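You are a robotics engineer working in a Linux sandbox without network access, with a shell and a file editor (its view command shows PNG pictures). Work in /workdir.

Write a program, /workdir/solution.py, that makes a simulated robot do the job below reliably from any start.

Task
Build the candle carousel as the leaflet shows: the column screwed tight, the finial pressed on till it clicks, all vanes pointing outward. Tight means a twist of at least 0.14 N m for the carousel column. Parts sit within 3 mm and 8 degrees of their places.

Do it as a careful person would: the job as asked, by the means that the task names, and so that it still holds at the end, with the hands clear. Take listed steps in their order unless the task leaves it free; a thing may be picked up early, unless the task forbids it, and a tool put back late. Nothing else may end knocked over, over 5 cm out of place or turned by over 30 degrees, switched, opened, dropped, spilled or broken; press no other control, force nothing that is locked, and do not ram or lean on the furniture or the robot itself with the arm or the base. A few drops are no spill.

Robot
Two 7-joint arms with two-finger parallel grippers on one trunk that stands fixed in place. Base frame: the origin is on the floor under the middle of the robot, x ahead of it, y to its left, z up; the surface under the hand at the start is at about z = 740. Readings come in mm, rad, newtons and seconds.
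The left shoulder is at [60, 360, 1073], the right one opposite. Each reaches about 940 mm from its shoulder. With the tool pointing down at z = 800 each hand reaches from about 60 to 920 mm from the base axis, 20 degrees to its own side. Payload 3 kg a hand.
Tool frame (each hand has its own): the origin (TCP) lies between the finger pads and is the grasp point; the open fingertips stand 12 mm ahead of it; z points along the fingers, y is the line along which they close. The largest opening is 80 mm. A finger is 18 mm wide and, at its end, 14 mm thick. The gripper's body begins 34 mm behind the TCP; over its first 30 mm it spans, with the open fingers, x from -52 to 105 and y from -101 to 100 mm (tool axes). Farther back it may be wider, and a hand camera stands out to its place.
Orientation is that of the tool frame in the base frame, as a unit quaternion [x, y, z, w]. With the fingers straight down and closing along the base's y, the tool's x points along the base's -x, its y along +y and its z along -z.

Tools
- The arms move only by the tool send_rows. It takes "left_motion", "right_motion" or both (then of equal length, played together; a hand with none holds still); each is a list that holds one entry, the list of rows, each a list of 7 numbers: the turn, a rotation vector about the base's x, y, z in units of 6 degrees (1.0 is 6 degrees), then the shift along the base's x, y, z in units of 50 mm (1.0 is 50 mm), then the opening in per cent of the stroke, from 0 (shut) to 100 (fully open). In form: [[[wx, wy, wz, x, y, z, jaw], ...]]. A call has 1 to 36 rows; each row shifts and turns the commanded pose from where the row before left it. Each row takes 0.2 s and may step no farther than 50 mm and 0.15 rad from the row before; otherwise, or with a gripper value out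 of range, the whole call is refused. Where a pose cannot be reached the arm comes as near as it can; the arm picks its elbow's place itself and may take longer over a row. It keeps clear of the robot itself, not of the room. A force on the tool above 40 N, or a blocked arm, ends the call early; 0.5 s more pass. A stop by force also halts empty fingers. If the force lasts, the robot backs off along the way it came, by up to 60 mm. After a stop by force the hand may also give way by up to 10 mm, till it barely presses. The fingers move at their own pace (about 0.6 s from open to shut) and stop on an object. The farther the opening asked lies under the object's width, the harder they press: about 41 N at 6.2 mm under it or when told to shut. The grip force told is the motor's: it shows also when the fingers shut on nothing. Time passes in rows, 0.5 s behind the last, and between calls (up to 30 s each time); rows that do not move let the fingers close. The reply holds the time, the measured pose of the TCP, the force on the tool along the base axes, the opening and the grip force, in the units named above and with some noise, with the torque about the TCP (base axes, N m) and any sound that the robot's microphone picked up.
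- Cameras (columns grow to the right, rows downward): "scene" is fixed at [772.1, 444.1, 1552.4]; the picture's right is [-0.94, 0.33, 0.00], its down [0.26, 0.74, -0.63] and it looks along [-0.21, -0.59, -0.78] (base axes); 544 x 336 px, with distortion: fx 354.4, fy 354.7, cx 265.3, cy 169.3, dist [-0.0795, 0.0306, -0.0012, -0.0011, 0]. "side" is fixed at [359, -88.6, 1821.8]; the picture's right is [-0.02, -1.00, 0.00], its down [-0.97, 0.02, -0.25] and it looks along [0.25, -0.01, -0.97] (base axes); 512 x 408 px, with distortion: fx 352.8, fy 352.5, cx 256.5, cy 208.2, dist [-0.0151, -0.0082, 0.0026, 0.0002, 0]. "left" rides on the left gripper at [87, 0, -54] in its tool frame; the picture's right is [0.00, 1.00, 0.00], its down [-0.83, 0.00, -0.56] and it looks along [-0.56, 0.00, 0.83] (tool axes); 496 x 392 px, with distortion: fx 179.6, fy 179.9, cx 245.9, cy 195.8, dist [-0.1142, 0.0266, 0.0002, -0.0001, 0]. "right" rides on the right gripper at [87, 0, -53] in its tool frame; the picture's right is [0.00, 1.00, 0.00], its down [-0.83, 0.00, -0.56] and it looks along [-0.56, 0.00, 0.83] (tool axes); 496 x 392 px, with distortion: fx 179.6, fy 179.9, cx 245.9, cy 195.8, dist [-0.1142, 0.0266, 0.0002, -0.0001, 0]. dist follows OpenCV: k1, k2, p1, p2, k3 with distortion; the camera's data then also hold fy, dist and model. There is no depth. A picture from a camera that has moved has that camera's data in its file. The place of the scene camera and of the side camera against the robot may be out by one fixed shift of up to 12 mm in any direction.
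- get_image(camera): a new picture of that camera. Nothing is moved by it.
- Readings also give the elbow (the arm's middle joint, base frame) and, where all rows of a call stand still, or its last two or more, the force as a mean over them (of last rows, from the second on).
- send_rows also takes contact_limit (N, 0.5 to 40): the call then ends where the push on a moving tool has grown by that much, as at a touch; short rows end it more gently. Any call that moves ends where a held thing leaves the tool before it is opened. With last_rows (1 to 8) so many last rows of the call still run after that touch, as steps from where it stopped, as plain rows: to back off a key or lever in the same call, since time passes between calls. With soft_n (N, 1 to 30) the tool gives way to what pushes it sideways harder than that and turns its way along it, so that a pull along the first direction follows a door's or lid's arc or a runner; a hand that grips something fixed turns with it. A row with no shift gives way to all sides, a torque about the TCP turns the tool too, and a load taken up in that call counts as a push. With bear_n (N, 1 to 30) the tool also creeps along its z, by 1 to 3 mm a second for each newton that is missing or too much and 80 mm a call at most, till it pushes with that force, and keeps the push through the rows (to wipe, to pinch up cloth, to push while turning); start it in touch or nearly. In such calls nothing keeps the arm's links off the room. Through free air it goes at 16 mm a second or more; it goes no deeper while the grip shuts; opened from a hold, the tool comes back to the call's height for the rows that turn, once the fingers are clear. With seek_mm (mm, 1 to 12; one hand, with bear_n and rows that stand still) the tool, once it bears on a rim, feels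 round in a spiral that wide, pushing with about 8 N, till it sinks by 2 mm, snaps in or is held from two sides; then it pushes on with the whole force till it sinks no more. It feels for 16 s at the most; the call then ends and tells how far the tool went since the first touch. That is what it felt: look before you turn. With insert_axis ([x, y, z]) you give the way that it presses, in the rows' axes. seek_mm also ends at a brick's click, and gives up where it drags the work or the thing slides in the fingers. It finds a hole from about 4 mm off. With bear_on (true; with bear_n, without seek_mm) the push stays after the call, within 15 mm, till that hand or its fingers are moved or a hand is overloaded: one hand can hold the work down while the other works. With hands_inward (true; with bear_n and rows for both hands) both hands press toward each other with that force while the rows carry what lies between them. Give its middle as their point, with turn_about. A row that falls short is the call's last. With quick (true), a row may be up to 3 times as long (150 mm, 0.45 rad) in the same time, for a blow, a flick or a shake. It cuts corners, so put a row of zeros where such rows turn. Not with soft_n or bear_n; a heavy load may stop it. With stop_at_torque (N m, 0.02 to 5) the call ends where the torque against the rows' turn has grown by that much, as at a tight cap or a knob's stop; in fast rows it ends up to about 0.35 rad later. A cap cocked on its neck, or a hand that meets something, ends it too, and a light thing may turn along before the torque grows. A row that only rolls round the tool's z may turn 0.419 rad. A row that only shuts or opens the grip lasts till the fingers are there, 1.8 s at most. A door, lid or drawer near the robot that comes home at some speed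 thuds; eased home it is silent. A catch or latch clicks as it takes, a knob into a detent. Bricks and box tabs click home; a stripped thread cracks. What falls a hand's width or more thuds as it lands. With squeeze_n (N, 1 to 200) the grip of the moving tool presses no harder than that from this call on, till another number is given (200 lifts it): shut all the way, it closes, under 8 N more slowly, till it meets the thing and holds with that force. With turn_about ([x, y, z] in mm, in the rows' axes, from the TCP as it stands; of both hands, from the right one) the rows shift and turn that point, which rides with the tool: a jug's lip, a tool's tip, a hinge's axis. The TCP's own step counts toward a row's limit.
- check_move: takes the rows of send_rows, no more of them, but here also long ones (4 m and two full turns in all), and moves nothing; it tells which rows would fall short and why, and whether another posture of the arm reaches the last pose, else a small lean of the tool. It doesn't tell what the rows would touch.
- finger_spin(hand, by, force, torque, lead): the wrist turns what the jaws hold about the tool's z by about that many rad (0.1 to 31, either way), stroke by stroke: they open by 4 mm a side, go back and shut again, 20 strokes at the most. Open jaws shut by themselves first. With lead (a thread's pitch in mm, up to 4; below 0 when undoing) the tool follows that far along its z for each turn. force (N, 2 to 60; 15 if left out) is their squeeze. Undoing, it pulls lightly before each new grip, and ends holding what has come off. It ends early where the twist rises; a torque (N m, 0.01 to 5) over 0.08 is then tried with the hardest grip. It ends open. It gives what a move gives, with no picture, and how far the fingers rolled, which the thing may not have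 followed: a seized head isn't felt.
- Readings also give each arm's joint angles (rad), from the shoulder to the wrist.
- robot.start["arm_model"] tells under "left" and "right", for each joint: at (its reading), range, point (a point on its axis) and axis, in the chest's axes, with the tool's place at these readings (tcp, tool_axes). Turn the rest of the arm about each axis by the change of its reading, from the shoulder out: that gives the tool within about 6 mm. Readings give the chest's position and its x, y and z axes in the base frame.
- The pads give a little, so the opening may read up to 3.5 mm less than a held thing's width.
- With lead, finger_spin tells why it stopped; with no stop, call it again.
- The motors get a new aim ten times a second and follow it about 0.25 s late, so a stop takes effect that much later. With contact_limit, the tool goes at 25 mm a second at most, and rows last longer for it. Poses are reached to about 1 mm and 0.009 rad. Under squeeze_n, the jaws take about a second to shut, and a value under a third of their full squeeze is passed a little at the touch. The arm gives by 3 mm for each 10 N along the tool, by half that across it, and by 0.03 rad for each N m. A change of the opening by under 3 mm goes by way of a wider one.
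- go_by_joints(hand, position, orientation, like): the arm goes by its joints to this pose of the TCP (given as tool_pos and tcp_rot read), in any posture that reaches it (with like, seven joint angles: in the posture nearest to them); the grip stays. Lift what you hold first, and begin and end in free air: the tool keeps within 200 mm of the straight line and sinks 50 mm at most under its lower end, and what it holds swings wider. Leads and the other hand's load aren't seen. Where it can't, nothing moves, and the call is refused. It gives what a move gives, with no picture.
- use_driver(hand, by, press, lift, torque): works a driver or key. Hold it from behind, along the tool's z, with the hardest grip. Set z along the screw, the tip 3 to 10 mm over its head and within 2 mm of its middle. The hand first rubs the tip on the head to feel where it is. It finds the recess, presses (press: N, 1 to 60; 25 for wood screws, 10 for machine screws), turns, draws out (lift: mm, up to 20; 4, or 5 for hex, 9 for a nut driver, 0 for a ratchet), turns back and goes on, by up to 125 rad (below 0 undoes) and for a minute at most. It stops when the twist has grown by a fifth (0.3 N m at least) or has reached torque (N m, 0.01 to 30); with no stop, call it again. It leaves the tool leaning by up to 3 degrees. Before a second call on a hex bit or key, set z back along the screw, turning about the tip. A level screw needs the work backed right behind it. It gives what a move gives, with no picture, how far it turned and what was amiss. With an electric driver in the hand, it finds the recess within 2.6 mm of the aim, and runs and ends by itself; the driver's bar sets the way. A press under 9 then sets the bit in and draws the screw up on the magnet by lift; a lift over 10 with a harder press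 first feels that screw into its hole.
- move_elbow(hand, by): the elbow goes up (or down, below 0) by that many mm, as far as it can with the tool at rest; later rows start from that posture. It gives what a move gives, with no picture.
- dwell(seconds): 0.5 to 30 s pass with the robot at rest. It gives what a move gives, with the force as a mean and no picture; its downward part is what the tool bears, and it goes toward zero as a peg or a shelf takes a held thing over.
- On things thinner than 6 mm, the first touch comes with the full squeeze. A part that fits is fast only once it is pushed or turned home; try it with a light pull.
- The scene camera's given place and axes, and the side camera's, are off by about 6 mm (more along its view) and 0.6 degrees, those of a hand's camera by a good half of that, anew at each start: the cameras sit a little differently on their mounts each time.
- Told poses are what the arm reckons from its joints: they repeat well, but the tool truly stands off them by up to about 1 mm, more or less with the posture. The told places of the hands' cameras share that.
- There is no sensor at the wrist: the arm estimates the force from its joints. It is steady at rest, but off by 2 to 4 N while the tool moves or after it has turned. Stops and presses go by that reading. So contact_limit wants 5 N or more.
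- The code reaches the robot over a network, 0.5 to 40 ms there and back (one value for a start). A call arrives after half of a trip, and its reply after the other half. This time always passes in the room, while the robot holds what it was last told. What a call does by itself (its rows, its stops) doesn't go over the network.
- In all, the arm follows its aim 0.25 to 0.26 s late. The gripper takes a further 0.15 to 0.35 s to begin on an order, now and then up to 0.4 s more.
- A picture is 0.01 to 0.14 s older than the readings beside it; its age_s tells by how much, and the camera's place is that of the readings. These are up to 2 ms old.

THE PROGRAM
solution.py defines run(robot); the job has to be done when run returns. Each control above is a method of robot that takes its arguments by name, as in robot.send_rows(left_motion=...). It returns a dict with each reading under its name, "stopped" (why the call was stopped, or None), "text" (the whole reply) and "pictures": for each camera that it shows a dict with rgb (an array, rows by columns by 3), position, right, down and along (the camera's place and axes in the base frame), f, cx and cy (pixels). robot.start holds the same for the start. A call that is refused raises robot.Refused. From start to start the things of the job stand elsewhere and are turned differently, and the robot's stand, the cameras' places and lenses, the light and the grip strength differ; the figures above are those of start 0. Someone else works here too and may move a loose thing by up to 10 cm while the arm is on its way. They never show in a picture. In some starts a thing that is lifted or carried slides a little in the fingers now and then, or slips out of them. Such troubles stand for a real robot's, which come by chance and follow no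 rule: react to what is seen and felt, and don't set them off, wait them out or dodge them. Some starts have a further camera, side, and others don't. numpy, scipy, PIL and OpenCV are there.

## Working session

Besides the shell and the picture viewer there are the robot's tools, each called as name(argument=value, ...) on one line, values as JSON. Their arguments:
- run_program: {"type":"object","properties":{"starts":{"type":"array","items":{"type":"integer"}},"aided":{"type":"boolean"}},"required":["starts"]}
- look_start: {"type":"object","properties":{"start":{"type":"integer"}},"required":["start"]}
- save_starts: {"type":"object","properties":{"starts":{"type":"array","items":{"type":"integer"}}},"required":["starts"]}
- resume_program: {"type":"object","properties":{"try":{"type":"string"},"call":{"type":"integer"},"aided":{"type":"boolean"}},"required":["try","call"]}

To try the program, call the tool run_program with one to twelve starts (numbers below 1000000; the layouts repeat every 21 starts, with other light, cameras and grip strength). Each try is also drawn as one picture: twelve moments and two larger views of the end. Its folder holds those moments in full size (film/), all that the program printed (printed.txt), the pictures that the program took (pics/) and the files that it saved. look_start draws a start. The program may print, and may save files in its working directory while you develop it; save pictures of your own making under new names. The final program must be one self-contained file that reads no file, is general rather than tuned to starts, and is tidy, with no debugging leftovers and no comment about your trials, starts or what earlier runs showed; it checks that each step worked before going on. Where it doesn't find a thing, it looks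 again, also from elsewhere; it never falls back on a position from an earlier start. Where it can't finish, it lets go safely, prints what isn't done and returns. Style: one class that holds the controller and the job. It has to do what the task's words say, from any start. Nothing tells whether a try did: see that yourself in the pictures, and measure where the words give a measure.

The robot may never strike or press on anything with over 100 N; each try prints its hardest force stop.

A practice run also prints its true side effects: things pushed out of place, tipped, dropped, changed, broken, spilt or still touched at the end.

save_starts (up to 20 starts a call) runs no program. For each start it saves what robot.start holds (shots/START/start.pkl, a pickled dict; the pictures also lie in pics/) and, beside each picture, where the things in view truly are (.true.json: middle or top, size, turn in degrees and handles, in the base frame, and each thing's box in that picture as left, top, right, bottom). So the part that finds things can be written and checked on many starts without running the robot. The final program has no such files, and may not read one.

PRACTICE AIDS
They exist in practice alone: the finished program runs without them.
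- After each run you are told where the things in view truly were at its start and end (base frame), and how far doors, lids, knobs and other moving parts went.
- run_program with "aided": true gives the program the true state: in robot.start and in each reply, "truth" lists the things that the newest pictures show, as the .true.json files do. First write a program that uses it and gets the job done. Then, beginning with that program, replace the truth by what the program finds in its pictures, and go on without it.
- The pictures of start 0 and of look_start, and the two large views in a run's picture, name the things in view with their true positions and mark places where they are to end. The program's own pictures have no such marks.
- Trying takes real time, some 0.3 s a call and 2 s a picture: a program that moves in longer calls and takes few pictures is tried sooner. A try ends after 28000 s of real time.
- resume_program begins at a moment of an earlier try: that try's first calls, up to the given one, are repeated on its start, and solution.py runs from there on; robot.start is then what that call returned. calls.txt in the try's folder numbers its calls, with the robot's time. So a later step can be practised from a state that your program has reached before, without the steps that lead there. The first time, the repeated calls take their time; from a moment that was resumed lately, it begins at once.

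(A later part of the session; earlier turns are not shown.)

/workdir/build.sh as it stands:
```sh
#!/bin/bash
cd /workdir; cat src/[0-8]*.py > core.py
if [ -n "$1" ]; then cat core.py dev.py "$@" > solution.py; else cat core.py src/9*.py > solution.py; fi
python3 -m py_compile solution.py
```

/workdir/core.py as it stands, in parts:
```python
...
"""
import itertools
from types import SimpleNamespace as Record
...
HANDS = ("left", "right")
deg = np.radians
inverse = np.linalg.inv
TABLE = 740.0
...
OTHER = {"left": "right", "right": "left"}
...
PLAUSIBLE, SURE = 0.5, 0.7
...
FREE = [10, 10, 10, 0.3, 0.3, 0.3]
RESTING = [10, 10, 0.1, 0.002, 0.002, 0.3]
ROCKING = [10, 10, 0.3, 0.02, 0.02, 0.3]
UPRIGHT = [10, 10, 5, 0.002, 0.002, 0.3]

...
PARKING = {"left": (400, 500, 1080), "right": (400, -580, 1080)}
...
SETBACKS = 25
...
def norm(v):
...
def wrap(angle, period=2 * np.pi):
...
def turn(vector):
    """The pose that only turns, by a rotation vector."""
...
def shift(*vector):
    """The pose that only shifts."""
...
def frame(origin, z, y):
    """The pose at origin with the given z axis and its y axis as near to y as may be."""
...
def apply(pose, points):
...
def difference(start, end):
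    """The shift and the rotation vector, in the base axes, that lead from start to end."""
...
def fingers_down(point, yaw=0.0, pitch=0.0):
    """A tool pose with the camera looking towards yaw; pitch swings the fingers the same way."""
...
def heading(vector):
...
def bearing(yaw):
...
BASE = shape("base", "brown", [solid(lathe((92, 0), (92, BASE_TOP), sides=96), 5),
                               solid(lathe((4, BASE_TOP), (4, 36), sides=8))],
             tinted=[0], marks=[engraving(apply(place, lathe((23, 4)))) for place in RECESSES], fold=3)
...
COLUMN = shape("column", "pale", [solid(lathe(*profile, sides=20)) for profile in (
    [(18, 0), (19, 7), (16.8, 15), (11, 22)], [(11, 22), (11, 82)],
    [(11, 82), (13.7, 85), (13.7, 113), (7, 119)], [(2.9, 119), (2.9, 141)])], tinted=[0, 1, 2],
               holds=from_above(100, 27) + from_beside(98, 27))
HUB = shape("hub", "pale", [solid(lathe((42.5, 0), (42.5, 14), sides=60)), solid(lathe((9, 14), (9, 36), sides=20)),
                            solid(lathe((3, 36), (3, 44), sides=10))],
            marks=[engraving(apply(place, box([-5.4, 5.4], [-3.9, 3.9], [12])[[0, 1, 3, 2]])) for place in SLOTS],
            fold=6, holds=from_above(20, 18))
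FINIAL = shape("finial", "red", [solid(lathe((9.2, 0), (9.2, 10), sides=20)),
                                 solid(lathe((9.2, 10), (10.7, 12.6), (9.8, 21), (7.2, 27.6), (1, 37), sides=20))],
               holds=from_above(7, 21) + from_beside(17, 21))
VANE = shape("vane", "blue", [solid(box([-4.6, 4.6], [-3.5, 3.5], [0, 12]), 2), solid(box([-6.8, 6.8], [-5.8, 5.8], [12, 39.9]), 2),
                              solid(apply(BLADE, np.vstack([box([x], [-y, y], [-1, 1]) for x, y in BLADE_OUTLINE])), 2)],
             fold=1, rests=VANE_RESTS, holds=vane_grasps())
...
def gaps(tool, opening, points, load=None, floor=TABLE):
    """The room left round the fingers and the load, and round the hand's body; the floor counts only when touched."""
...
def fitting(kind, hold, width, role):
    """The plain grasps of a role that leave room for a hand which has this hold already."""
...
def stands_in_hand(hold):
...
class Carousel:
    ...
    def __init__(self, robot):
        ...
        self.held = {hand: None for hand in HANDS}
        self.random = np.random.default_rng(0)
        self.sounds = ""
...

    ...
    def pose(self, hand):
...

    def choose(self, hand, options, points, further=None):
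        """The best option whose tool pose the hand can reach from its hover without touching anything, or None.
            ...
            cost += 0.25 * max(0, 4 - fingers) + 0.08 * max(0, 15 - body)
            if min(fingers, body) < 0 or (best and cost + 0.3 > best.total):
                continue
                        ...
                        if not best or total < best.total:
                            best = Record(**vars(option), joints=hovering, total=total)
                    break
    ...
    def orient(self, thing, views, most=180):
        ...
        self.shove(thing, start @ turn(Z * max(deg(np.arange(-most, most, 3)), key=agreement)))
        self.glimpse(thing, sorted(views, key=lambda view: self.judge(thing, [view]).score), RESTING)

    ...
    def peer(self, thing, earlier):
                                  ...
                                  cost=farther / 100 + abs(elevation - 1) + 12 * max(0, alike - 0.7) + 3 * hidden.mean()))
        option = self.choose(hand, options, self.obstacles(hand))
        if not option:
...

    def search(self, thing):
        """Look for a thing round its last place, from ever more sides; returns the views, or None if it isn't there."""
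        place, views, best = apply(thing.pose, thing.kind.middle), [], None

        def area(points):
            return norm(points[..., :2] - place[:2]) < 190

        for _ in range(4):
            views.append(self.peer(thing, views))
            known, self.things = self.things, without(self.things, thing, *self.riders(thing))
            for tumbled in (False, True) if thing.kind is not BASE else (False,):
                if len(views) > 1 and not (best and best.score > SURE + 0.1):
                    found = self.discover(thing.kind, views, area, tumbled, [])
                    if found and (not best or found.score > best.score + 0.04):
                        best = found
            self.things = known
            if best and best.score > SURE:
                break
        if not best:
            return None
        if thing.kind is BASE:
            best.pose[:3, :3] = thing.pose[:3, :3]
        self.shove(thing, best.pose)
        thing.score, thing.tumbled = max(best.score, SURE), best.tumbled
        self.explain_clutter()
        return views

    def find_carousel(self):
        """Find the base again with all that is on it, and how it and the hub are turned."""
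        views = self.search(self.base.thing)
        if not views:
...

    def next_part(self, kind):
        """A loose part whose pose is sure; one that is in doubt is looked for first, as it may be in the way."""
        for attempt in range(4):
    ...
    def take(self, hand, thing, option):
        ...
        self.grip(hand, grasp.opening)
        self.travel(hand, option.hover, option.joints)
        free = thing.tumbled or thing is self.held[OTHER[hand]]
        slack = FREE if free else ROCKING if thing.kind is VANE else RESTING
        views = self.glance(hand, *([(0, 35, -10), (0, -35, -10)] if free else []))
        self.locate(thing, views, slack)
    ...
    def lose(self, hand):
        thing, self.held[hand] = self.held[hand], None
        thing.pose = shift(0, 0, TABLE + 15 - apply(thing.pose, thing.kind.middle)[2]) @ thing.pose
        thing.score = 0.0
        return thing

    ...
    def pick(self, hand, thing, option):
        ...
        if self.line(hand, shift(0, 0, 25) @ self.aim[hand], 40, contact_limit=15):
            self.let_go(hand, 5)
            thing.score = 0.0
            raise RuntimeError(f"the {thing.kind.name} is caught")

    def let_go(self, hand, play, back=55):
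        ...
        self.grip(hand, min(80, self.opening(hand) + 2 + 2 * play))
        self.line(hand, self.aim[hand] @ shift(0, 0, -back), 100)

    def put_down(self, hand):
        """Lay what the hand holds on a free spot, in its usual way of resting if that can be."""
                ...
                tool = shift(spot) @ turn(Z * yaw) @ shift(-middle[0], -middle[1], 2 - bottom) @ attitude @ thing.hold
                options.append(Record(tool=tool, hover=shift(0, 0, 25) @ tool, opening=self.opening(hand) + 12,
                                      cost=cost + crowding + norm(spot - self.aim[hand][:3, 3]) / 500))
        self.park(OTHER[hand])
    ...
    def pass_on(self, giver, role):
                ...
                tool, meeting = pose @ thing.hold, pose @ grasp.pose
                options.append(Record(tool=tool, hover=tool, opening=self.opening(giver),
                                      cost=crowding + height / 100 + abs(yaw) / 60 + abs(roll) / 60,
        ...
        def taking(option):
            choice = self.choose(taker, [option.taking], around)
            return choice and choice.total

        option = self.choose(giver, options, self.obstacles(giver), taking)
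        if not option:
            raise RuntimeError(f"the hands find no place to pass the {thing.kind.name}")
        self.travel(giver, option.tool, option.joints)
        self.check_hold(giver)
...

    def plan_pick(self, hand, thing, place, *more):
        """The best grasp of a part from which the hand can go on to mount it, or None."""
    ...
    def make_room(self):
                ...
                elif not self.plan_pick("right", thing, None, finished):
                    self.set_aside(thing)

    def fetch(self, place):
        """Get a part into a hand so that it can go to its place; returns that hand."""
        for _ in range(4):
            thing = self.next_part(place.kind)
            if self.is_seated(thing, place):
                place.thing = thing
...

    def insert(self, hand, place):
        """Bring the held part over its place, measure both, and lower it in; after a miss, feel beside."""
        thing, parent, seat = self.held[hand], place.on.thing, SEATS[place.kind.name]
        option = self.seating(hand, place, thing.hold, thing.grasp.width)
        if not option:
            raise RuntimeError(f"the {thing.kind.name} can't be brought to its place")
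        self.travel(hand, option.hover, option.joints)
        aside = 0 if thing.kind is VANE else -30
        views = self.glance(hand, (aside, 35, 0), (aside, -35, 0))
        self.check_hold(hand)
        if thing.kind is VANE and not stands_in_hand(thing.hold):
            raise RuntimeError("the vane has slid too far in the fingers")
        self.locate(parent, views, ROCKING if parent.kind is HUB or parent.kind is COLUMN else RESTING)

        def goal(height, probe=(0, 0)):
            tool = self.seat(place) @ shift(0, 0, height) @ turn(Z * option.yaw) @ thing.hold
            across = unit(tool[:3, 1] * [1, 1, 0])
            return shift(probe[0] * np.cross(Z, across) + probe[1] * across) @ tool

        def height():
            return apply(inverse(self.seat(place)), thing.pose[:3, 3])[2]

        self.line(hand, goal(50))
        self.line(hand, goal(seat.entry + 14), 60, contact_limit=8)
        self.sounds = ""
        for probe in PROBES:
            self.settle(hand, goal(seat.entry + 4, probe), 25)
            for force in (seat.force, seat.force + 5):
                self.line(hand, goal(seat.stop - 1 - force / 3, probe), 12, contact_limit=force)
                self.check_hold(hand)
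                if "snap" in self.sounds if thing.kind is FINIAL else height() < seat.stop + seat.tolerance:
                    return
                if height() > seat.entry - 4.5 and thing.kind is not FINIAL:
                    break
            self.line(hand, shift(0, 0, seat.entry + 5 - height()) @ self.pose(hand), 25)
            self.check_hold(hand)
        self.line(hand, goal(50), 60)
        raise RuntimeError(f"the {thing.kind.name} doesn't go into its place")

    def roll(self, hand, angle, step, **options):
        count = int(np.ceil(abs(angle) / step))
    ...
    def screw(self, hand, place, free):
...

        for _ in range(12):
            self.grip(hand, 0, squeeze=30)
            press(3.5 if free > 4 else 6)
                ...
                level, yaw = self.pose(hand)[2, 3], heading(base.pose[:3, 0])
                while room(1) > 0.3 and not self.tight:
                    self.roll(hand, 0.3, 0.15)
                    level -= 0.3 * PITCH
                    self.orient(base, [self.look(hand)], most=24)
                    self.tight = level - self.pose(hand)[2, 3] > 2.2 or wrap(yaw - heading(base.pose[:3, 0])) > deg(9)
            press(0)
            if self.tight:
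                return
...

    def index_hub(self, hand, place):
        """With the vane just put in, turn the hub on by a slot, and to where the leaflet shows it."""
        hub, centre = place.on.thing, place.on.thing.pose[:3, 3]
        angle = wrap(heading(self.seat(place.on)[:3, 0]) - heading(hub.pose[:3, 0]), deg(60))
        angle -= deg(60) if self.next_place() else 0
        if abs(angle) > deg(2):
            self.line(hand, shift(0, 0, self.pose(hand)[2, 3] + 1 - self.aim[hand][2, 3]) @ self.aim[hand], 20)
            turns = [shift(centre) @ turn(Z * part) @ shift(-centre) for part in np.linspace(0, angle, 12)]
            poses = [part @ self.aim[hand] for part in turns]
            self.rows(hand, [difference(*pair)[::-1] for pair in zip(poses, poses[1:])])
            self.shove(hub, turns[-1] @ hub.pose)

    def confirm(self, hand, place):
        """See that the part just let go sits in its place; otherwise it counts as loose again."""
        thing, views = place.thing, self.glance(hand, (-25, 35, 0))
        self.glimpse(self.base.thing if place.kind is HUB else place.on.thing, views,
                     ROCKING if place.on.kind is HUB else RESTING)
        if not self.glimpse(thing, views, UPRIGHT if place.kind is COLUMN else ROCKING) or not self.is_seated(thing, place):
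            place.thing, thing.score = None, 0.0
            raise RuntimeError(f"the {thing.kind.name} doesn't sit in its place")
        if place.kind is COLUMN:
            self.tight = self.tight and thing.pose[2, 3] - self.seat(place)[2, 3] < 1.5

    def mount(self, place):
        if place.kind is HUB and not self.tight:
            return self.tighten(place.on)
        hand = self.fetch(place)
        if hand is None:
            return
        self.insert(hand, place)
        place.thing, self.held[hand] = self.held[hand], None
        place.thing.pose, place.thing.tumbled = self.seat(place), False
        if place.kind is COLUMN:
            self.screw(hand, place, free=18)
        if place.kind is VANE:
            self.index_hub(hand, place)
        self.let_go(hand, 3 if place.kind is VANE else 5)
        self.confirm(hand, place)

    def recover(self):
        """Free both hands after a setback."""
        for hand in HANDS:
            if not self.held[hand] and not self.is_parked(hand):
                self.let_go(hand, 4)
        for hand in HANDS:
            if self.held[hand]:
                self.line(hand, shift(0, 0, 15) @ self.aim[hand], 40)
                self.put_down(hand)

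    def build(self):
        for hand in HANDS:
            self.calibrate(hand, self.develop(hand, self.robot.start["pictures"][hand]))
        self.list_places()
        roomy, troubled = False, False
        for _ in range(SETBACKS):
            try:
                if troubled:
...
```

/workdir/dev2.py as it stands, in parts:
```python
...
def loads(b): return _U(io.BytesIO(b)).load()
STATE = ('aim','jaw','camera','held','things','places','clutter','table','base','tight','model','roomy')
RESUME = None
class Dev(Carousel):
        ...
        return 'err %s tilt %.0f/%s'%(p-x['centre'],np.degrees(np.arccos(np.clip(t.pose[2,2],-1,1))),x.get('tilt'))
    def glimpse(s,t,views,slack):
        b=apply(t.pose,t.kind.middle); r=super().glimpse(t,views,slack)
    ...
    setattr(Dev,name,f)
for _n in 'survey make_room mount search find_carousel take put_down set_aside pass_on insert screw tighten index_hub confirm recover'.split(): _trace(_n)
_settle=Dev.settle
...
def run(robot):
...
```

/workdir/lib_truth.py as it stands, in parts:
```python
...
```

```bash
cd /workdir && cp -r src bak/src_ctx4
cat > p1.py <<'E'
from ed import *
R('00','from scipy.spatial import','from scipy.sparse.csgraph import dijkstra\nfrom scipy.spatial import')
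R('02','''# For each part: how far above its seat it first can touch, where the hand stops, the tolerance of that, and the push.
SEATS = {"holder": Record(entry=4, stop=0, tolerance=2.2, force=6),
         "tealight": Record(entry=11, stop=3, tolerance=3.5, force=6),
         "column": Record(entry=12, stop=5.5, tolerance=3, force=6),
         "hub": Record(entry=24, stop=0, tolerance=3, force=6),
         "finial": Record(entry=8, stop=0, tolerance=2.5, force=18),
         "vane": Record(entry=12, stop=-1.5, tolerance=3, force=6)}
PROBES = [(0, 0), (1.5, 0), (-1.5, 0), (0, 1.2), (0, -1.2), (3, 0), (-3, 0)]
''','''# Heights above a part's seat: where it first can touch, below which it is in, and where the hand stops; and the push.
SEATS = {"holder": Record(entry=4, inside=2.2, stop=0, force=6),
         "tealight": Record(entry=11, inside=6.5, stop=3, force=6),
         "column": Record(entry=12, inside=8.5, stop=5.5, force=6),
         "hub": Record(entry=24, inside=12, stop=0, force=6),
         "finial": Record(entry=8, inside=2.5, stop=0, force=18),
         "vane": Record(entry=12, inside=7, stop=-1.5, force=6)}
''')
R('05','def without(','''def likeliest(misses):
    """The offset at which a hole is most likely met, given the offsets at which it wasn't."""
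    grid = np.moveaxis(np.mgrid[-4:4.1:0.25, -4:4.1:0.25], 0, -1)
    chance = (1 + norm(grid / [1.6, 1.1]) ** 2) ** -2
    for miss in misses:
        chance *= 1 - 0.8 * np.exp(-norm((grid - miss) / [1.2, 0.9]) ** 4)
    return grid.reshape(-1, 2)[np.argmax(cv2.GaussianBlur(chance, (0, 0), 3))]


def without(''')
R('06','for depth, cost in ((5.5, 0), (3, 1)):','for depth, cost in ((4, 0), (2, 1)):')
R('06','height = tool[2, 3] + np.sum(np.min(boxes * tool[2, :3], 1), 1) - floor - 0.7','height = tool[2, 3] + np.sum(np.min(boxes * tool[2, :3], 1), 1) - floor - 1.5')
R('06','height[4:9] -= 4','height[4:9] -= 3.2')
R('10','''        self.tight = False
''','''        self.tight = False
        self.streak = 0
''')
R('10','''        for _ in range(3):
            move, rotation = difference(self.pose(hand), goal)
            if norm(move[:2]) < 0.4 or norm(move) > 3:''','''        for _ in range(6):
            move, rotation = difference(self.pose(hand), goal)
            if norm(move[:2]) < 0.5 or norm(move) > 3:''')
R('20','tinted=np.zeros(len(edges), bool), middle=np.zeros(3))','tinted=np.zeros(len(edges), bool), middle=np.zeros(3), fold=1)')
R('20','''        gone = np.zeros(6)
''','''        gone, across = np.zeros(6), thing.pose[:3, 1]
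''')
R('20','''            thing.pose = shift(middle + move) @ turn(rotation) @ shift(-middle) @ thing.pose
''','''            thing.pose = shift(middle + move) @ turn(rotation) @ shift(-middle) @ thing.pose
        if thing.kind.fold == 0:
            thing.pose = frame(thing.pose[:3, 3], thing.pose[:3, 2], across)
''')
R('20','''            if not area(apply(thing.pose, kind.middle)) or apply(thing.pose, kind.corners)[:, 2].min() < TABLE - 4:
                thing.score = 0.0
''','''            middle = apply(thing.pose, kind.middle)
            known = any(norm(apply(other.pose, kind.middle) - middle) < 10 for other in self.things if other.kind is kind)
            if known or not area(middle) or apply(thing.pose, kind.corners)[:, 2].min() < TABLE - 4:
                thing.score = 0.0
''')
R('20','''        self.try_reversed(best, views, FREE if tumbled else RESTING)
        return best
''','''        self.try_reversed(best, views, FREE if tumbled else RESTING)
        if tumbled and kind.fold != 1:
            level = Record(**vars(best))
            level.pose = shift(apply(best.pose, kind.middle) - kind.middle)
            self.fit(level, views, UPRIGHT, (4, 3, 2, 1.5))
            level.score = self.judge(level, views).score
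            best = level if level.score > best.score - 0.03 else best
        return best
''')
R('30','''        further(option) gives what an option costs later on, or None where it leads nowhere.
        """
        def guess(option):
            return option.cost + 0.15 * norm(difference(self.aim[hand], option.tool)[1])
''','''        further(option) gives what an option costs later on, or None where it leads nowhere. After setbacks in a row
        the costs are blurred, so that the same choice isn't made again.
        """
        def guess(option):
            blur = 0.2 * np.clip(self.streak - 1, 0, 4) * self.random.normal()
            return option.cost + blur + 0.15 * norm(difference(self.aim[hand], option.tool)[1])
''')
F('30','route','''
    def detours(self, hand, pose, posture, floor):
        """Stops above and beside a tool pose, each with its joint angles."""
        inward = bearing(heading(self.shoulder(hand) - pose[:3, 3]))
        asides = [0 * Z, -70 * pose[:3, 2], -160 * pose[:3, 2], 100 * inward, 80 * np.cross(Z, inward), 80 * np.cross(inward, Z)]
        for aside, height in itertools.product(asides, {0, max(0, floor - pose[2, 3]), 40, 90, 150, 220, 300}):
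            stop = shift(aside + height * Z) @ pose
            if norm(aside) + height > 10 and stop[2, 3] < 1200 and (joints := self.solve(hand, stop, posture)) is not None:
                yield stop, joints

    def route(self, hand, goal, joints, floor):
        """The stops of a short clear way by the joints to a goal, or None. It rather keeps above floor."""
        points, load = self.obstacles(hand), self.load(hand)
        stops = [(self.aim[hand], self.joints(hand)), (goal, joints)]

        def room(posture):
            tool = self.forward(hand, posture)[0]
            return tool[:3, 3], min(*gaps(tool, self.opening(hand), points, load, TABLE + 10),
                                    self.arm_gap(hand, posture, points))

        def free(posture):
            point, gap = room(posture)
            return gap > min(14, *(spare - 1.5 + 0.15 * norm(point - place) for place, spare in tight))

        def clear(start, end):
            count = np.abs(end[1] - start[1]).max() / 0.05 + norm(end[0][:3, 3] - start[0][:3, 3]) / 20
            return all(map(free, self.random.permutation(np.linspace(start[1], end[1], int(count) + 2))))

        tight = [room(posture) for _, posture in stops]
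        home = fingers_down(PARKING[hand])
        extra = [stop for end in stops for stop in self.detours(hand, *end, floor)] + [(home, self.postures(hand, home)[0])]
        stops += [stop for stop in extra if free(stop[1])]
        places, postures = np.array([pose[:3, 3] for pose, _ in stops]), np.array([posture for _, posture in stops])
        ways, swings = places[:, None] - places, np.abs(postures[:, None] - postures).max(2)
        sweeps = np.clip(norm(ways[..., :2]) / 100 + np.maximum(0, swings - 0.8), 0, 3)
        costs = 1 + swings / 2 + norm(ways) / 300 + sweeps * np.maximum(0, floor - np.minimum.outer(*[places[:, 2]] * 2)) / 25
        passed = set()
        for _ in range(300):
            following = dijkstra(costs, indices=1, return_predecessors=True)[1]
            path = [0]
            while path[-1] not in (1, -9999):
                path.append(following[path[-1]])
            if path[-1] != 1:
                break
            for one, other in zip(path, path[1:]):
                if (one, other) not in passed and not clear(stops[one], stops[other]):
                    costs[one, other] = costs[other, one] = np.inf
                    costs[[stop for stop in (one, other) if stop > 1]] += 0.2
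                    break
                passed.add((one, other))
            else:
                return [stops[stop] for stop in path[1:]]
        return None
''')
F('30','travel','''
    def travel(self, hand, goal, joints, floor=TABLE + 75):
        """Go round all that is known to a goal; where the robot refuses a way, try a higher one."""
        for higher in (0, 90, 200):
            if norm(goal[:3, 3] - self.aim[hand][:3, 3]) < 2 and np.abs(joints - self.joints(hand)).max() < 0.05:
                return
            stops = self.route(hand, goal, joints, floor + higher)
            if stops is None:
                break
            if all(self.swing(hand, *stop) for stop in stops):
                return
        raise RuntimeError(f"the {hand} hand has no clear way")
''')
F('10','swing','''
    def swing(self, hand, goal, joints):
        """Go by the joints, in halves where the way bends far off the straight line; False if the robot refuses."""
        line = np.linspace(self.aim[hand][:3, 3], goal[:3, 3], 30)
        postures = np.linspace(self.joints(hand), joints, 9)
        poses = [self.forward(hand, posture)[0] for posture in postures]
        if any(norm(line - pose[:3, 3]).min() > 150 or pose[2, 3] < line[:, 2].min() - 35 for pose in poses):
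            return self.swing(hand, poses[4], postures[4]) and self.swing(hand, goal, joints)
        try:
            self.move("go_by_joints", hand, goal, position=goal[:3, 3].tolist(), like=joints.tolist(),
                      orientation=Rotation.from_matrix(goal[:3, :3]).as_quat().tolist(), hand=hand)
        except self.robot.Refused:
            return False
        return True
''')
R('10','''        try:
            reply = getattr(self.robot, control)(**arguments)
        except self.robot.Refused as refusal:
            raise RuntimeError(f"{control} was refused: {refusal}") from refusal
''','''        reply = getattr(self.robot, control)(**arguments)
''')
E
python3 p1.py && ./build.sh && cat > a.py <<'E'
from dv import *
import time
def held(c,r,n_last_pic,hand,p):
    pass
# start 14: right hand to 'top' hover while left holds the blade
r='020_start14'; c=at(r,808); c.streak=0
print({h:(t and t.kind.name) for h,t in c.held.items()}, c.pose('right')[:3,3], c.joints('right'))
c.aim={h:c.pose(h) for h in HANDS}
t=c.held['left']
around=c.obstacles('right',t,alone=True)
for g in fitting(VANE,t.hold,1.6,'top'):
    o=c.choose('right',c.grasp_options(t,[g]),around); print(o and (o.hover[:3,3],o.joints))
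    t0=time.time(); s=c.route('right',o.hover,o.joints,815); print(time.time()-t0, s and [(p[:3,3],j) for p,j in s])
r='020_start3'; c=at(r,864); c.streak=0; c.aim={h:c.pose(h) for h in HANDS}
t=near(c,VANE,np.array([646,-326])); c2=at(r,862); t.hold=inverse(t.pose)@c2.pose('right'); t.pose=c.pose('right')@inverse(t.hold); c.held['right']=t
o=c.seating('right',c.next_place(),t.hold,12); print(c.pose('right')[:3,3],o.hover[:3,3])
t0=time.time(); s=c.route('right',o.hover,o.joints,815); print(time.time()-t0, s and [(p[:3,3],j) for p,j in s])
m=[]
for i in range(12): p=likeliest(m); m.append(p)
print(np.array(m).T)
E
python3 a.py
```

```text
{'left': 'vane', 'right': None} [522.2  49.8 877.5] [ 0.44  0.43  0.24  2.11  1.31  0.48 -2.1 ]
(array([449.35,  56.37, 899.04]), array([ 0.68,  0.26,  0.1 ,  2.29,  1.6 ,  0.5 , -2.24]))
1.0177278518676758 None
[ 646.  -296.4  811.4] [ 565.06 -134.36  974.75]
5.991070508956909 [(array([ 654.62, -375.93,  961.4 ]), array([-0.16,  0.29,  0.05,  1.99,  0.46,  0.95,  1.2 ])), (array([ 565.06, -134.36, 1064.75]), array([ 0.46, -0.05,  0.02,  2.19, -0.36,  0.87, -1.9 ])), (array([ 565.06, -134.36,  974.75]), array([ 0.46,  0.08,  0.  ,  2.28, -0.45,  0.66, -1.8 ]))]
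[[ 0.    0.   -1.25  1.25  0.    0.   -1.75  1.75 -1.5   1.5  -1.    1.25]
 [ 0.    0.    0.    0.   -1.    1.25  0.5   0.5  -1.25 -1.    1.5   1.5 ]]
```

```bash
cd /workdir && cat > a.py <<'E'
from dv import *
r='020_start14'; c=at(r,808); c.streak=0
c.aim={h:c.pose(h) for h in HANDS}
t=c.held['left']
around=c.obstacles('right',t,alone=True); points=c.obstacles('right')
for g in fitting(VANE,t.hold,1.6,'top'):
    o=c.choose('right',c.grasp_options(t,[g]),around)
    for q in np.linspace(c.joints('right'),o.joints,8):
        tool=c.forward('right',q)[0]; print(tool[:3,3],gaps(tool,c.opening('right'),points,None,TABLE+10),c.arm_gap('right',q,points), c.arm_gap('right',q,around))
print([(t.kind.name,t.pose[:3,3]) for t in c.things if t.kind in (BASE,)], c.pose('left')[:3,3])
E
sed -i 's/t.kind in (BASE,)/t.kind is BASE/' a.py; python3 a.py
```

```text
[522.    49.95 878.07] (np.float64(39.04277921591383), np.float64(1.3793922596499897)) 54.747185876636365 54.747185876636365
[511.28  51.6  880.74] (np.float64(30.99777492644489), np.float64(-2.9526264213278637)) 56.273749817216014 56.273749817216014
[500.69  52.98 883.55] (np.float64(32.127706519388084), np.float64(-4.428595335611362)) 58.526371842796706 58.526371842796706
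[490.22  54.1  886.49] (np.float64(33.617740249596636), np.float64(-2.2516594654763367)) 61.456999876807615 61.456999876807615
[479.86  54.99 889.53] (np.float64(35.32683970654273), np.float64(-0.2672112109567024)) 65.01156577081237 65.01156577081237
[469.6   55.65 892.64] (np.float64(37.24046684647601), np.float64(3.106958508815012)) 69.10013292942686 69.10013292942686
[459.43  56.1  895.82] (np.float64(38.30680361536372), np.float64(10.163480460503934)) 73.65545065490815 73.65545065490815
[449.33  56.34 899.04] (np.float64(40.30071627012376), np.float64(17.55891343925498)) 78.67531147784439 78.67531147784439
[('base', array([ 510.04, -169.24,  739.9 ]))] [450.3 145.4 889.7]
```

```bash
cd /workdir && cat > p2.py <<'E'
from ed import *
R('30','''        inward = bearing(heading(self.shoulder(hand) - pose[:3, 3]))
        asides = [0 * Z, -70 * pose[:3, 2], -160 * pose[:3, 2], 100 * inward, 80 * np.cross(Z, inward), 80 * np.cross(inward, Z)]
''','''        inward = heading(self.shoulder(hand) - pose[:3, 3])
        asides = [0 * Z, -70 * pose[:3, 2], -160 * pose[:3, 2]] + [90 * bearing(inward + deg(90 * k)) for k in range(4)]
''')
R('30','def route(self, hand, goal, joints, floor):','def route(self, hand, goal, joints, floor, margin):')
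R('30','return gap > min(14, *(spare - 1.5 + 0.15 * norm(point - place) for place, spare in tight))',
  'return gap > min(margin, *(spare - 1.5 + margin * norm(point - place) / 100 for place, spare in tight))')
F('30','travel','''
    def travel(self, hand, goal, joints, floor=TABLE + 75):
        """Go round all that is known to a goal; where no way is found or the robot refuses it, try another."""
        for higher, margin in ((0, 15), (90, 8), (200, 3)):
            if norm(goal[:3, 3] - self.aim[hand][:3, 3]) < 2 and np.abs(joints - self.joints(hand)).max() < 0.05:
                return
            stops = self.route(hand, goal, joints, floor + higher, margin)
            if stops and all(self.swing(hand, *stop) for stop in stops):
                return
        raise RuntimeError(f"the {hand} hand has no clear way")
''')
R('30','def choose(self, hand, options, points, further=None):','def choose(self, hand, options, points, further=None, margin=0):')
R('30','''            if min(fingers, body) < 0 or (best''','''            if fingers < 0 or body < margin or (best''')
R('40','option = self.choose(hand, options, self.obstacles(hand))','option = self.choose(hand, options, self.obstacles(hand), margin=15)')

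# search: first see whether it is where it is believed to be
F('40','search','''
    def search(self, thing):
        """Look for a thing round its last place, from ever more sides; returns the views, or None if it isn't there."""
        place, views, best = apply(thing.pose, thing.kind.middle), [self.peer(thing, [])], None

        def area(points):
            return norm(points[..., :2] - place[:2]) < 190

        while len(views) < 4 and not (best and best.score > SURE):
            views.append(self.peer(thing, views))
            known, self.things = self.things, without(self.things, thing)
            matches = [best] if best else []
            matches.append(same := Record(kind=thing.kind, pose=thing.pose, tumbled=thing.tumbled))
            self.fit(same, views, self.slack(thing))
            same.score = self.judge(same, views).score
            self.things = without(self.things, *self.riders(thing))
            for tumbled in (False, True) if thing.kind is not BASE else (False,):
                if max(match.score for match in matches) < SURE + 0.1:
                    matches += filter(None, [self.discover(thing.kind, views, area, tumbled, [])])
            self.things = known
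            best = max(matches, key=lambda match: match.score - 0.04 * match.tumbled)
        if best.score < PLAUSIBLE:
            return None
        if thing.kind is BASE:
            best.pose[:3, :3] = thing.pose[:3, :3]
        self.shove(thing, best.pose)
        thing.score, thing.tumbled = max(best.score, SURE), best.tumbled
        self.explain_clutter()
        return views
''')
R('40','''    def glimpse(''','''    def slack(self, thing):
        """How a thing that lies still may be off its believed pose."""
        if thing.tumbled or any(thing is held for held in self.held.values()):
            return FREE
        return ROCKING if thing.kind is VANE or (thing.kind is HUB and not self.loose(HUB)) else RESTING

    def glimpse(''')
R('40','''key=lambda view: self.judge(thing, [view]).score), RESTING)''','''key=lambda view: self.judge(thing, [view]).score), self.slack(thing))''')
R('40','''    def next_part(self, kind):
        """A loose part whose pose is sure; one that is in doubt is looked for first, as it may be in the way."""''',
'''    def audit(self):
        """Look the finished carousel over from several sides; what isn't seen in its place counts as loose."""
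        unseen = [place for place in self.places if not self.riders(place.thing)]
        hub, views = unseen[-1].on.thing, []
        while unseen and len(views) < 5:
            views.append(self.peer(self.base.thing, views))
            if len(views) > 1:
                self.orient(hub, views, most=30)
                unseen = [place for place in unseen if not any(self.sits(place, [view], HELD_DOWN) for view in views)]
        for place in unseen:
            self.vacate(place)
        return not unseen

    def sits(self, place, views, slack):
        return self.glimpse(place.thing, views, slack) and self.is_seated(place.thing, place)

    def vacate(self, place):
        place.thing.score, place.thing.tumbled, place.thing = 0.0, True, None
        place.on.thing.score = 0.0

    def next_part(self, kind):
        """A loose part whose pose is sure; one that is in doubt is looked for first, as it may be in the way."""''')
R('02','UPRIGHT = ','HELD_DOWN = [1, 1, 0.3, 0.02, 0.02, 0.03]\nUPRIGHT = ')

F('50','take','''
    def close_in(self, hand, thing, grasp):
        """From the hover, measure a thing and bring the fingers round it; returns how the hand is off the grasp.

        Returns None where the thing has shifted meanwhile.
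        """
        slack = self.slack(thing)
        views = self.glance(hand, *([(0, 35, -10), (0, -35, -10)] if slack is FREE else []))
        self.locate(thing, views, slack)
        if not self.held[OTHER[hand]] and self.try_reversed(thing, views, slack):
            raise RuntimeError(f"the {thing.kind.name} lies the other way round")
        self.line(hand, thing.pose @ grasp.pose @ shift(0, 0, -45))
        touched = self.line(hand, thing.pose @ grasp.pose @ shift(0, 0, -4), 25, contact_limit=7)
        for _ in range(3):
            touched = self.line(hand, thing.pose @ grasp.pose, 8, contact_limit=7) or touched
            views.append(self.look(hand))
            if not self.glimpse(thing, views, slack):
                return None
            off = inverse(thing.pose @ grasp.pose) @ self.pose(hand)
            if np.all(np.abs(off[:3, 3]) < [1.2, 1.5, 1.5]) or (touched and abs(off[1, 3]) > 3):
                break
        return off if norm(off[:3, 3]) < 4 else None

    def take(self, hand, thing, option):
        """Go to a thing and grip it."""
        grasp = option.grasp
        self.grip(hand, grasp.opening)
        self.travel(hand, option.hover, option.joints)
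        for _ in range(2):
            if (off := self.close_in(hand, thing, grasp)) is not None:
                break
            self.line(hand, self.aim[hand] @ shift(0, 0, -55), 100)
        else:
            thing.score = 0.0
            raise RuntimeError(f"the fingers don't get round the {thing.kind.name}")
        self.grip(hand, 0)
        if not grasp.width - 6 < self.opening(hand) < grasp.width + 6:
            thing.score = 0.0
            raise RuntimeError(f"the grip on the {thing.kind.name} is {self.opening(hand):.0f} mm wide")
        thing.grasp = grasp
        thing.hold = grasp.pose @ shift(off[0, 3], 0, off[2, 3]) @ turn(Y * np.arcsin(off[0, 2]))
        self.held[hand], self.held[OTHER[hand]] = thing, None
''')
R('50','''        thing.pose = shift(0, 0, TABLE + 15 - apply(thing.pose, thing.kind.middle)[2]) @ thing.pose
        thing.score = 0.0
''','''        thing.pose = shift(0, 0, TABLE - apply(thing.pose, thing.kind.corners)[:, 2].min()) @ thing.pose
        thing.score, thing.tumbled = 0.0, True
''')
R('50','''        self.let_go(hand, 5)
        thing.score = 0.0

    def set_aside''','''        self.let_go(hand, 5)
        thing.score, thing.tumbled = 0.0, option.tumbled

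    def set_aside''')
R('50','''opening=self.opening(hand) + 12,
                                      cost=cost''','''opening=self.opening(hand) + 12,
                                      tumbled=cost > 0, cost=cost''')
R('50','options.append(Record(tool=tool, hover=tool, opening=self.opening(giver),','options.append(Record(tool=tool, hover=tool @ shift(0, 0, -75), opening=self.opening(giver),')
R('50','choice = self.choose(taker, [option.taking], around)','choice = self.choose(taker, [option.taking], around, margin=20)')
R('50','option = self.choose(giver, options, self.obstacles(giver), taking)','option = self.choose(giver, options, self.obstacles(giver), taking, margin=20)')
R('50','self.travel(giver, option.tool, option.joints)','self.travel(giver, option.tool, option.posture)')
R('30','joints=hovering, total=total)','joints=hovering, posture=joints, total=total)')

F('60','plan_pick','''
    def passes(self, hand, kind, hold, width, role):
        """The roles by which the hands must take a part over in turn before it can be mounted, or None."""
        if kind is VANE and hand == "right":
            roles = [] if stands_in_hand(hold) else ["blade", "top"] if role != "blade" else None
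        elif kind is VANE:
            roles = ["top"] if role == "blade" else None
        else:
            roles = [] if role == "top" or kind is FINIAL else ["top"]
        return None if roles and not fitting(kind, hold, width, roles[0]) else roles

    def plan_pick(self, hand, thing, place, *more):
        """The best grasp of a part from which the hands can go on to mount it, or None."""
        costs = {}

        def further(option):
            grasp = option.grasp
            if grasp.family not in costs:
                roles = self.passes(hand, thing.kind, grasp.pose, grasp.width, grasp.role)
                if roles == [] and thing.kind is not VANE:
                    seating = self.seating(hand, place, grasp.pose, grasp.width)
                    costs[grasp.family] = seating and seating.total
                else:
                    costs[grasp.family] = None if roles is None else len(roles) / 2
            return costs[grasp.family]

        roles = {"left": ["blade"], "right": ["top", "ends"]}[hand] if thing.kind is VANE else ["top", "side", "bottom"]
        grasps = [grasp for grasp in thing.kind.grasps if grasp.role in roles and grasp.square
                  and (thing.kind is not COLUMN or grasp.cost == 0)]
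        points = np.vstack([self.obstacles(hand, alone=True), *more])
        return self.choose(hand, self.grasp_options(thing, grasps), points, further)
''')
F('60','fetch','''
    def fetch(self, thing, place):
        """Get a part into a hand so that it can go to its place; returns that hand, or None if it was set aside."""
        plans = [(hand, plan) for hand in HANDS if (plan := self.plan_pick(hand, thing, place))]
        if not plans:
            return self.set_aside(thing)
        hand, plan = min(plans, key=lambda pair: pair[1].total)
        self.pick(hand, thing, plan)
        roles = self.passes(hand, thing.kind, thing.hold, plan.grasp.width, plan.grasp.role)
        if roles is None:
            raise RuntimeError(f"the {thing.kind.name} sits awkwardly in the fingers")
        for role in roles:
            self.pass_on(hand, role)
            hand = OTHER[hand]
        self.park(OTHER[hand])
        return hand
''')
F('60','is_seated','''
    def is_seated(self, thing, place, loosely=False):
        """Whether a part is in its place, or loosely so: in it, but maybe not down. The column needn't be tight."""
        off = inverse(self.seat(place)) @ thing.pose
        gap, angle = (4, deg(14)) if loosely else (2.5, deg(7))
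        high = SEATS[thing.kind.name].entry if loosely else 8 if thing.kind is COLUMN else gap
        turned = thing.kind is VANE and off[0, 0] < np.cos(angle)
        return norm(off[:2, 3]) < gap and -gap < off[2, 3] < high and off[2, 2] > np.cos(angle) and not turned
''')
F('60','insert','''
    def insert(self, hand, place):
        """Bring the held part over its place, measure both, and lower it in; after a miss, feel beside."""
        thing, parent, seat = self.held[hand], place.on.thing, SEATS[place.kind.name]
        option = self.seating(hand, place, thing.hold, thing.grasp.width)
        if not option:
            raise RuntimeError(f"the {thing.kind.name} can't be brought to its place")
        self.travel(hand, option.hover, option.joints)
        aside = 0 if thing.kind is VANE else -30
        views = self.glance(hand, (aside, 35, 0), (aside, -35, 0))
        self.check_hold(hand)
        if thing.kind is VANE and not stands_in_hand(thing.hold):
            raise RuntimeError("the vane has slid too far in the fingers")
        if thing.kind is VANE:
            self.orient(parent, views, most=18)
        self.locate(parent, views, ROCKING if parent.kind is HUB or parent.kind is COLUMN else RESTING)
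        axes = frame(np.zeros(3), Z, option.tool[:3, 1])[:3, :2]

        def goal(height, probe=(0, 0)):
            return shift(axes @ probe) @ self.seat(place) @ shift(0, 0, height) @ turn(Z * option.yaw) @ thing.hold

        def height():
            return apply(inverse(self.seat(place)), thing.pose[:3, 3])[2]

        self.line(hand, goal(50))
        self.line(hand, goal(seat.entry + 14), 60, contact_limit=8)
        self.sounds, misses, clear = "", [], seat.entry + 4
        while len(misses) < 10:
            probe = likeliest(misses)
            self.settle(hand, goal(clear, probe), 25)
            for force in (seat.force, seat.force + 5):
                self.line(hand, goal(seat.stop - 1 - force / 3, probe), 12, contact_limit=force)
                self.check_hold(hand)
                done = height() < seat.stop + 3 or height() > seat.entry - 4.5
                if "snap" in self.sounds if thing.kind is FINIAL else done:
                    break
            if height() < seat.inside or "snap" in self.sounds:
                return
            misses.append(difference(goal(height()), self.pose(hand))[0] @ axes)
            clear = max(seat.entry + 4, height() + 5)
            self.line(hand, shift(0, 0, clear + 1 - height()) @ self.pose(hand), 25)
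            self.check_hold(hand)
        self.line(hand, goal(50), 60)
        raise RuntimeError(f"the {thing.kind.name} doesn't go into its place")
''')
R('60','''        for _ in range(12):
            self.grip(hand, 0, squeeze=30)''','''        stalls = 0
        for _ in range(12):
            self.grip(hand, 0, squeeze=30)''')
R('60','''                while room(1) > 0.3 and not self.tight:
''','''                sunk = dragged = False
                while room(1) > 0.3 and not (sunk or dragged):
''')
R('60','''                    self.tight = level - self.pose(hand)[2, 3] > 2.2 or wrap(yaw - heading(base.pose[:3, 0])) > deg(9)
            press(0)
''','''                    sunk, dragged = level - self.pose(hand)[2, 3] > 2, wrap(yaw - heading(base.pose[:3, 0])) > deg(7)
                stalls = stalls + sunk + 2 * dragged
            press(0)
            self.tight = stalls > 1
''')
F('60','tighten','''
    def regrip(self, thing):
        """Grip a part that stands in its place, in order to drive it home; returns the hand."""
        grasps = [grasp for grasp in thing.kind.grasps if grasp.role.startswith("top") and grasp.cost <= (thing.kind is VANE)]
        for hand in sorted(HANDS, key=lambda hand: norm(thing.pose[:3, 3] - self.shoulder(hand))):
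            option = self.choose(hand, self.grasp_options(thing, grasps), self.obstacles(hand, alone=True))
            if option:
                self.park(OTHER[hand])
                self.take(hand, thing, option)
                self.held[hand] = None
                return hand
        raise RuntimeError(f"no hand gets at the {thing.kind.name}")
''')
F('60','index_hub','''
    def index_hub(self, hand, place):
        """With the vane just put in, turn the hub on by a slot and to the leaflet's angle, and let it come to rest."""
        hub, centre = place.on.thing, place.on.thing.pose[:3, 3]
        angle = wrap(heading(self.base.thing.pose[:3, 0]) + deg(30) - heading(hub.pose[:3, 0]), deg(60))
        angle -= deg(60) if self.next_place() else 0
        self.line(hand, shift(0, 0, self.pose(hand)[2, 3] + 1 - self.aim[hand][2, 3]) @ self.aim[hand], 20)
        turns = [shift(centre) @ turn(Z * part) @ shift(-centre) for part in np.linspace(0, angle, 3 + int(abs(angle) / 0.1))]
        poses = [part @ self.aim[hand] for part in turns]
        self.rows(hand, [difference(*pair)[::-1] for pair in zip(poses, poses[1:])])
        self.shove(hub, turns[-1] @ hub.pose)
        self.grip(hand, self.opening(hand) + 4)
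        self.call("dwell", seconds=2)
''')
F('60','confirm','''
    def confirm(self, hand, place):
        """Let go of a part and see that it sits in its place; otherwise it counts as loose again."""
        self.let_go(hand, 2 if place.kind is VANE else 5)
        thing, parent, views = place.thing, place.on.thing, self.glance(hand, (-25, 35, 0))
        if place.kind is VANE:
            self.orient(parent, views, most=24)
        else:
            self.glimpse(parent if place.kind is FINIAL else self.base.thing, views, RESTING)
        if not self.sits(place, views, UPRIGHT if place.kind is COLUMN else ROCKING):
            self.vacate(place)
            raise RuntimeError(f"the {thing.kind.name} doesn't sit in its place")
        if place.kind is COLUMN:
            self.tight = self.tight and thing.pose[2, 3] - self.seat(place)[2, 3] < 1.5
''')
F('60','mount','''
    def mount(self, place):
        """Put a part in this place, or go on with one that has got into a place already."""
        if place.kind is HUB and not self.tight:
            hand = self.regrip(place.on.thing)
            self.screw(hand, place.on, free=0)
            return self.confirm(hand, place.on)
        thing = self.next_part(place.kind)
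        for entered in self.places:
            if entered.kind is thing.kind and not entered.thing and self.is_seated(thing, entered, loosely=True):
                if self.is_seated(thing, entered):
                    return self.occupy(entered, thing)
                if thing.kind is VANE or thing.kind is FINIAL:
                    hand = self.regrip(thing)
                    self.line(hand, shift(0, 0, -15) @ self.aim[hand], 12, contact_limit=SEATS[thing.kind.name].force + 5)
                    self.occupy(entered, thing)
                    return self.confirm(hand, entered)
        hand = self.fetch(thing, place)
        if not hand:
            self.asides += 1
            return None
        self.insert(hand, place)
        self.held[hand] = None
        self.occupy(place, thing)
        if place.kind is COLUMN:
            self.screw(hand, place, free=18)
        if place.kind is VANE:
            self.index_hub(hand, place)
        return self.confirm(hand, place)

    def occupy(self, place, thing):
        place.thing, thing.pose, thing.tumbled, thing.score = thing, self.seat(place), False, 1.0
''')
R('60','''        if not hand:
            self.asides += 1
            return None
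''','')
R('60','''        """Get a part into a hand so that it can go to its place; returns that hand, or None if it was set aside."""''','''        """Get a part into a hand so that it can go to its place; returns that hand."""''')
R('60','''            return self.set_aside(thing)
        hand, plan''','''            self.set_aside(thing)
            raise RuntimeError(f"the {thing.kind.name} had to be laid elsewhere first")
        hand, plan''')
F('60','build','''
    def work(self):
        """Go on with the job from whatever state it is in."""
        self.recover()
        if not self.base.thing:
            self.survey()
        if any(part.score < PLAUSIBLE for part in [self.base.thing] + self.riders(self.base.thing)):
            self.find_carousel()
        if not any(place.thing for place in self.places) and self.streak < 3:
            self.make_room()
        while place := self.next_place():
            self.mount(place)
            self.streak = 0
        if not self.audit():
            raise RuntimeError("not all parts are seen in their places")

    def build(self):
        for hand in HANDS:
            self.calibrate(hand, self.develop(hand, self.robot.start["pictures"][hand]))
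        self.list_places()
        for _ in range(SETBACKS):
            try:
                self.work()
                break
            except (RuntimeError, self.robot.Refused) as setback:
                print(f"Setback: {setback}.")
                self.streak += 1
        self.withdraw()
        undone = [place.kind.name for place in self.places if not place.thing] + ["tightening"] * (not self.tight)
        print("Not done: " + ", ".join(undone) + "." if undone else "The carousel is built.")

    def withdraw(self):
        """Leave both hands empty and clear of the work, as far as that can be."""
        for step in (self.recover, *(functools.partial(self.park, hand) for hand in HANDS)):
            try:
                step()
            except (RuntimeError, self.robot.Refused) as setback:
                print(f"Setback: {setback}.")
''')
R('00','import itertools','import functools\nimport itertools')
F('60','recover','''
    def recover(self):
        """Free both hands after a setback."""
        for hand in HANDS:
            if not self.held[hand] and self.busy[hand]:
                self.let_go(hand, 4)
        for hand in HANDS:
            if self.held[hand]:
                self.line(hand, shift(0, 0, 15) @ self.aim[hand], 40)
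                self.put_down(hand)
''')
R('10','''        self.random =''','''        self.busy = {hand: False for hand in HANDS}
        self.random =''')
R('50','''        self.travel(hand, option.hover, option.joints)
        for _ in range(2):
            if (off''','''        self.travel(hand, option.hover, option.joints)
        self.busy[hand] = True
        for _ in range(2):
            if (off''')
R('50','''        self.line(hand, self.aim[hand] @ shift(0, 0, -back), 100)
''','''        self.line(hand, self.aim[hand] @ shift(0, 0, -back), 100)
        self.busy[hand] = False
''')
R('dev2.py',"'tight','model','roomy')","'tight','model','busy','streak')")
R('dev2.py','screw tighten index_hub confirm recover','screw regrip index_hub confirm audit')
E
python3 p2.py && ./build.sh && grep -n "def make_room" -A12 src/60*
```

```text
69:    def make_room(self):
70-        """Set aside the vanes that the finished carousel would shut in."""
71-        finished = apply(self.base.thing.pose, FINISHED.skin)
72-        for thing in self.loose(VANE):
73-            if not self.plan_pick("right", thing, None, finished):
74-                if thing.score < SURE and not self.search(thing):
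75-                    self.things = without(self.things, thing)
76-                elif not self.plan_pick("right", thing, None, finished):
77-                    self.set_aside(thing)
78-
79-    def fetch(self, thing, place):
80-        """Get a part into a hand so that it can go to its place; returns that hand."""
81-        plans = [(hand, plan) for hand in HANDS if (plan := self.plan_pick(hand, thing, place))]
```

```bash
cd /workdir && ls runs/020_start9/pics | head -8; ls runs/020_start9/pics | wc -l; ls runs/020_start9/pics | tail -3; df -h . | tail -1; du -sh runs/020_start9/pics; cat > a.py <<'E'
from dv import *
r='020_start9'; P=pictures(r); print(len(P),P[:3])
L=load(r); l=[l for l in L if l['n']==P[0][0]][0]; (h,p),=l['pictures'].items()
f=sorted(glob.glob(rundir(r)+'/pics/*.png')); print(len(f),f[:6])
for g in f[:6]:
    im=cv2.imread(g)[...,::-1]; print(g,im.shape==p['rgb'].shape and np.abs(im.astype(int)-p['rgb']).max())
E
python3 a.py
```

```text
000_left.json
000_left.png
000_right.json
000_right.png
000_scene.json
000_scene.png
000_side.json
000_side.png
526
922_right.png
925_right.json
925_right.png
/dev/vda        252G  3.2G   78G   4% /
69M	runs/020_start9/pics
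259 [(4, 'survey'), (6, 'survey'), (9, 'survey')]
263 ['/workdir/runs/020_start9/pics/000_left.png', '/workdir/runs/020_start9/pics/000_right.png', '/workdir/runs/020_start9/pics/000_scene.png', '/workdir/runs/020_start9/pics/000_side.png', '/workdir/runs/020_start9/pics/004_left.png', '/workdir/runs/020_start9/pics/007_left.png']
/workdir/runs/020_start9/pics/000_left.png 230
/workdir/runs/020_start9/pics/000_right.png 223
/workdir/runs/020_start9/pics/000_scene.png False
/workdir/runs/020_start9/pics/000_side.png False
/workdir/runs/020_start9/pics/004_left.png 0
/workdir/runs/020_start9/pics/007_left.png 239
```

```bash
cd /workdir && cat > p3.py <<'E'
from ed import *
R('dev2.py',"pics={c:{**p,'rgb':np.uint8(p['rgb'])} for","pics={c:{**p,'rgb':None} for")
R('dv.py',"        for i,l in enumerate(_L[run]): now=_L[run][i]={**now,**l}\n","""        for i,l in enumerate(_L[run]): now=_L[run][i]={**now,**l}
        files=sorted(glob.glob(rundir(run)+'/pics/*.png'),key=lambda f:int(f.split('/')[-1].split('_')[0]))
        for l,f in zip([l for l in _L[run] if l['pictures']][::-1],files[::-1]): l['file']=f
""")
R('dv.py',"(h,p),=l['pictures'].items(); v=","(h,p),=l['pictures'].items(); p={**p,'rgb':cv2.imread(l['file'])[...,::-1]}; v=")
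R('40','''        for place in self.places:
            if place.thing and place.kind is HUB:
                self.orient(place.thing, views)
            if place.thing:
                place.thing.score = 1.0
''','''        for place in self.places:
            if place.thing and place.kind is HUB:
                self.orient(place.thing, views)
        for place in reversed(self.places):
            if place.thing and place.thing.score < PLAUSIBLE:
                place.thing.score = 1.0
                if not self.riders(place.thing) and not self.sits(place, views, self.slack(place.thing)):
                    self.vacate(place)
''')
R('40','''        return ROCKING if thing.kind is VANE or (thing.kind is HUB and not self.loose(HUB)) else RESTING
''','''        mounted = any(place.thing is thing for place in self.places)
        if mounted and thing.kind is COLUMN:
            return UPRIGHT
        return ROCKING if thing.kind is VANE or (mounted and thing.kind is HUB) else RESTING
''')
R('40','views.append(self.peer(self.base.thing, views))','views.append(self.peer(hub, views))')
R('60','if not self.sits(place, views, UPRIGHT if place.kind is COLUMN else ROCKING):','if not self.sits(place, views, UPRIGHT if place.kind is COLUMN else ROCKING):')
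R('02','SETBACKS = 25','SETBACKS = 40')
E
python3 p3.py && ./build.sh && python3 - <<'E'
import subprocess
print(subprocess.run('python3 -m pyflakes core.py',shell=True,capture_output=True,text=True))
E
python3 mk.py -n 10
```

```text
CompletedProcess(args='python3 -m pyflakes core.py', returncode=1, stdout='', stderr='
python3.13: No module named pyflakes\n')
```

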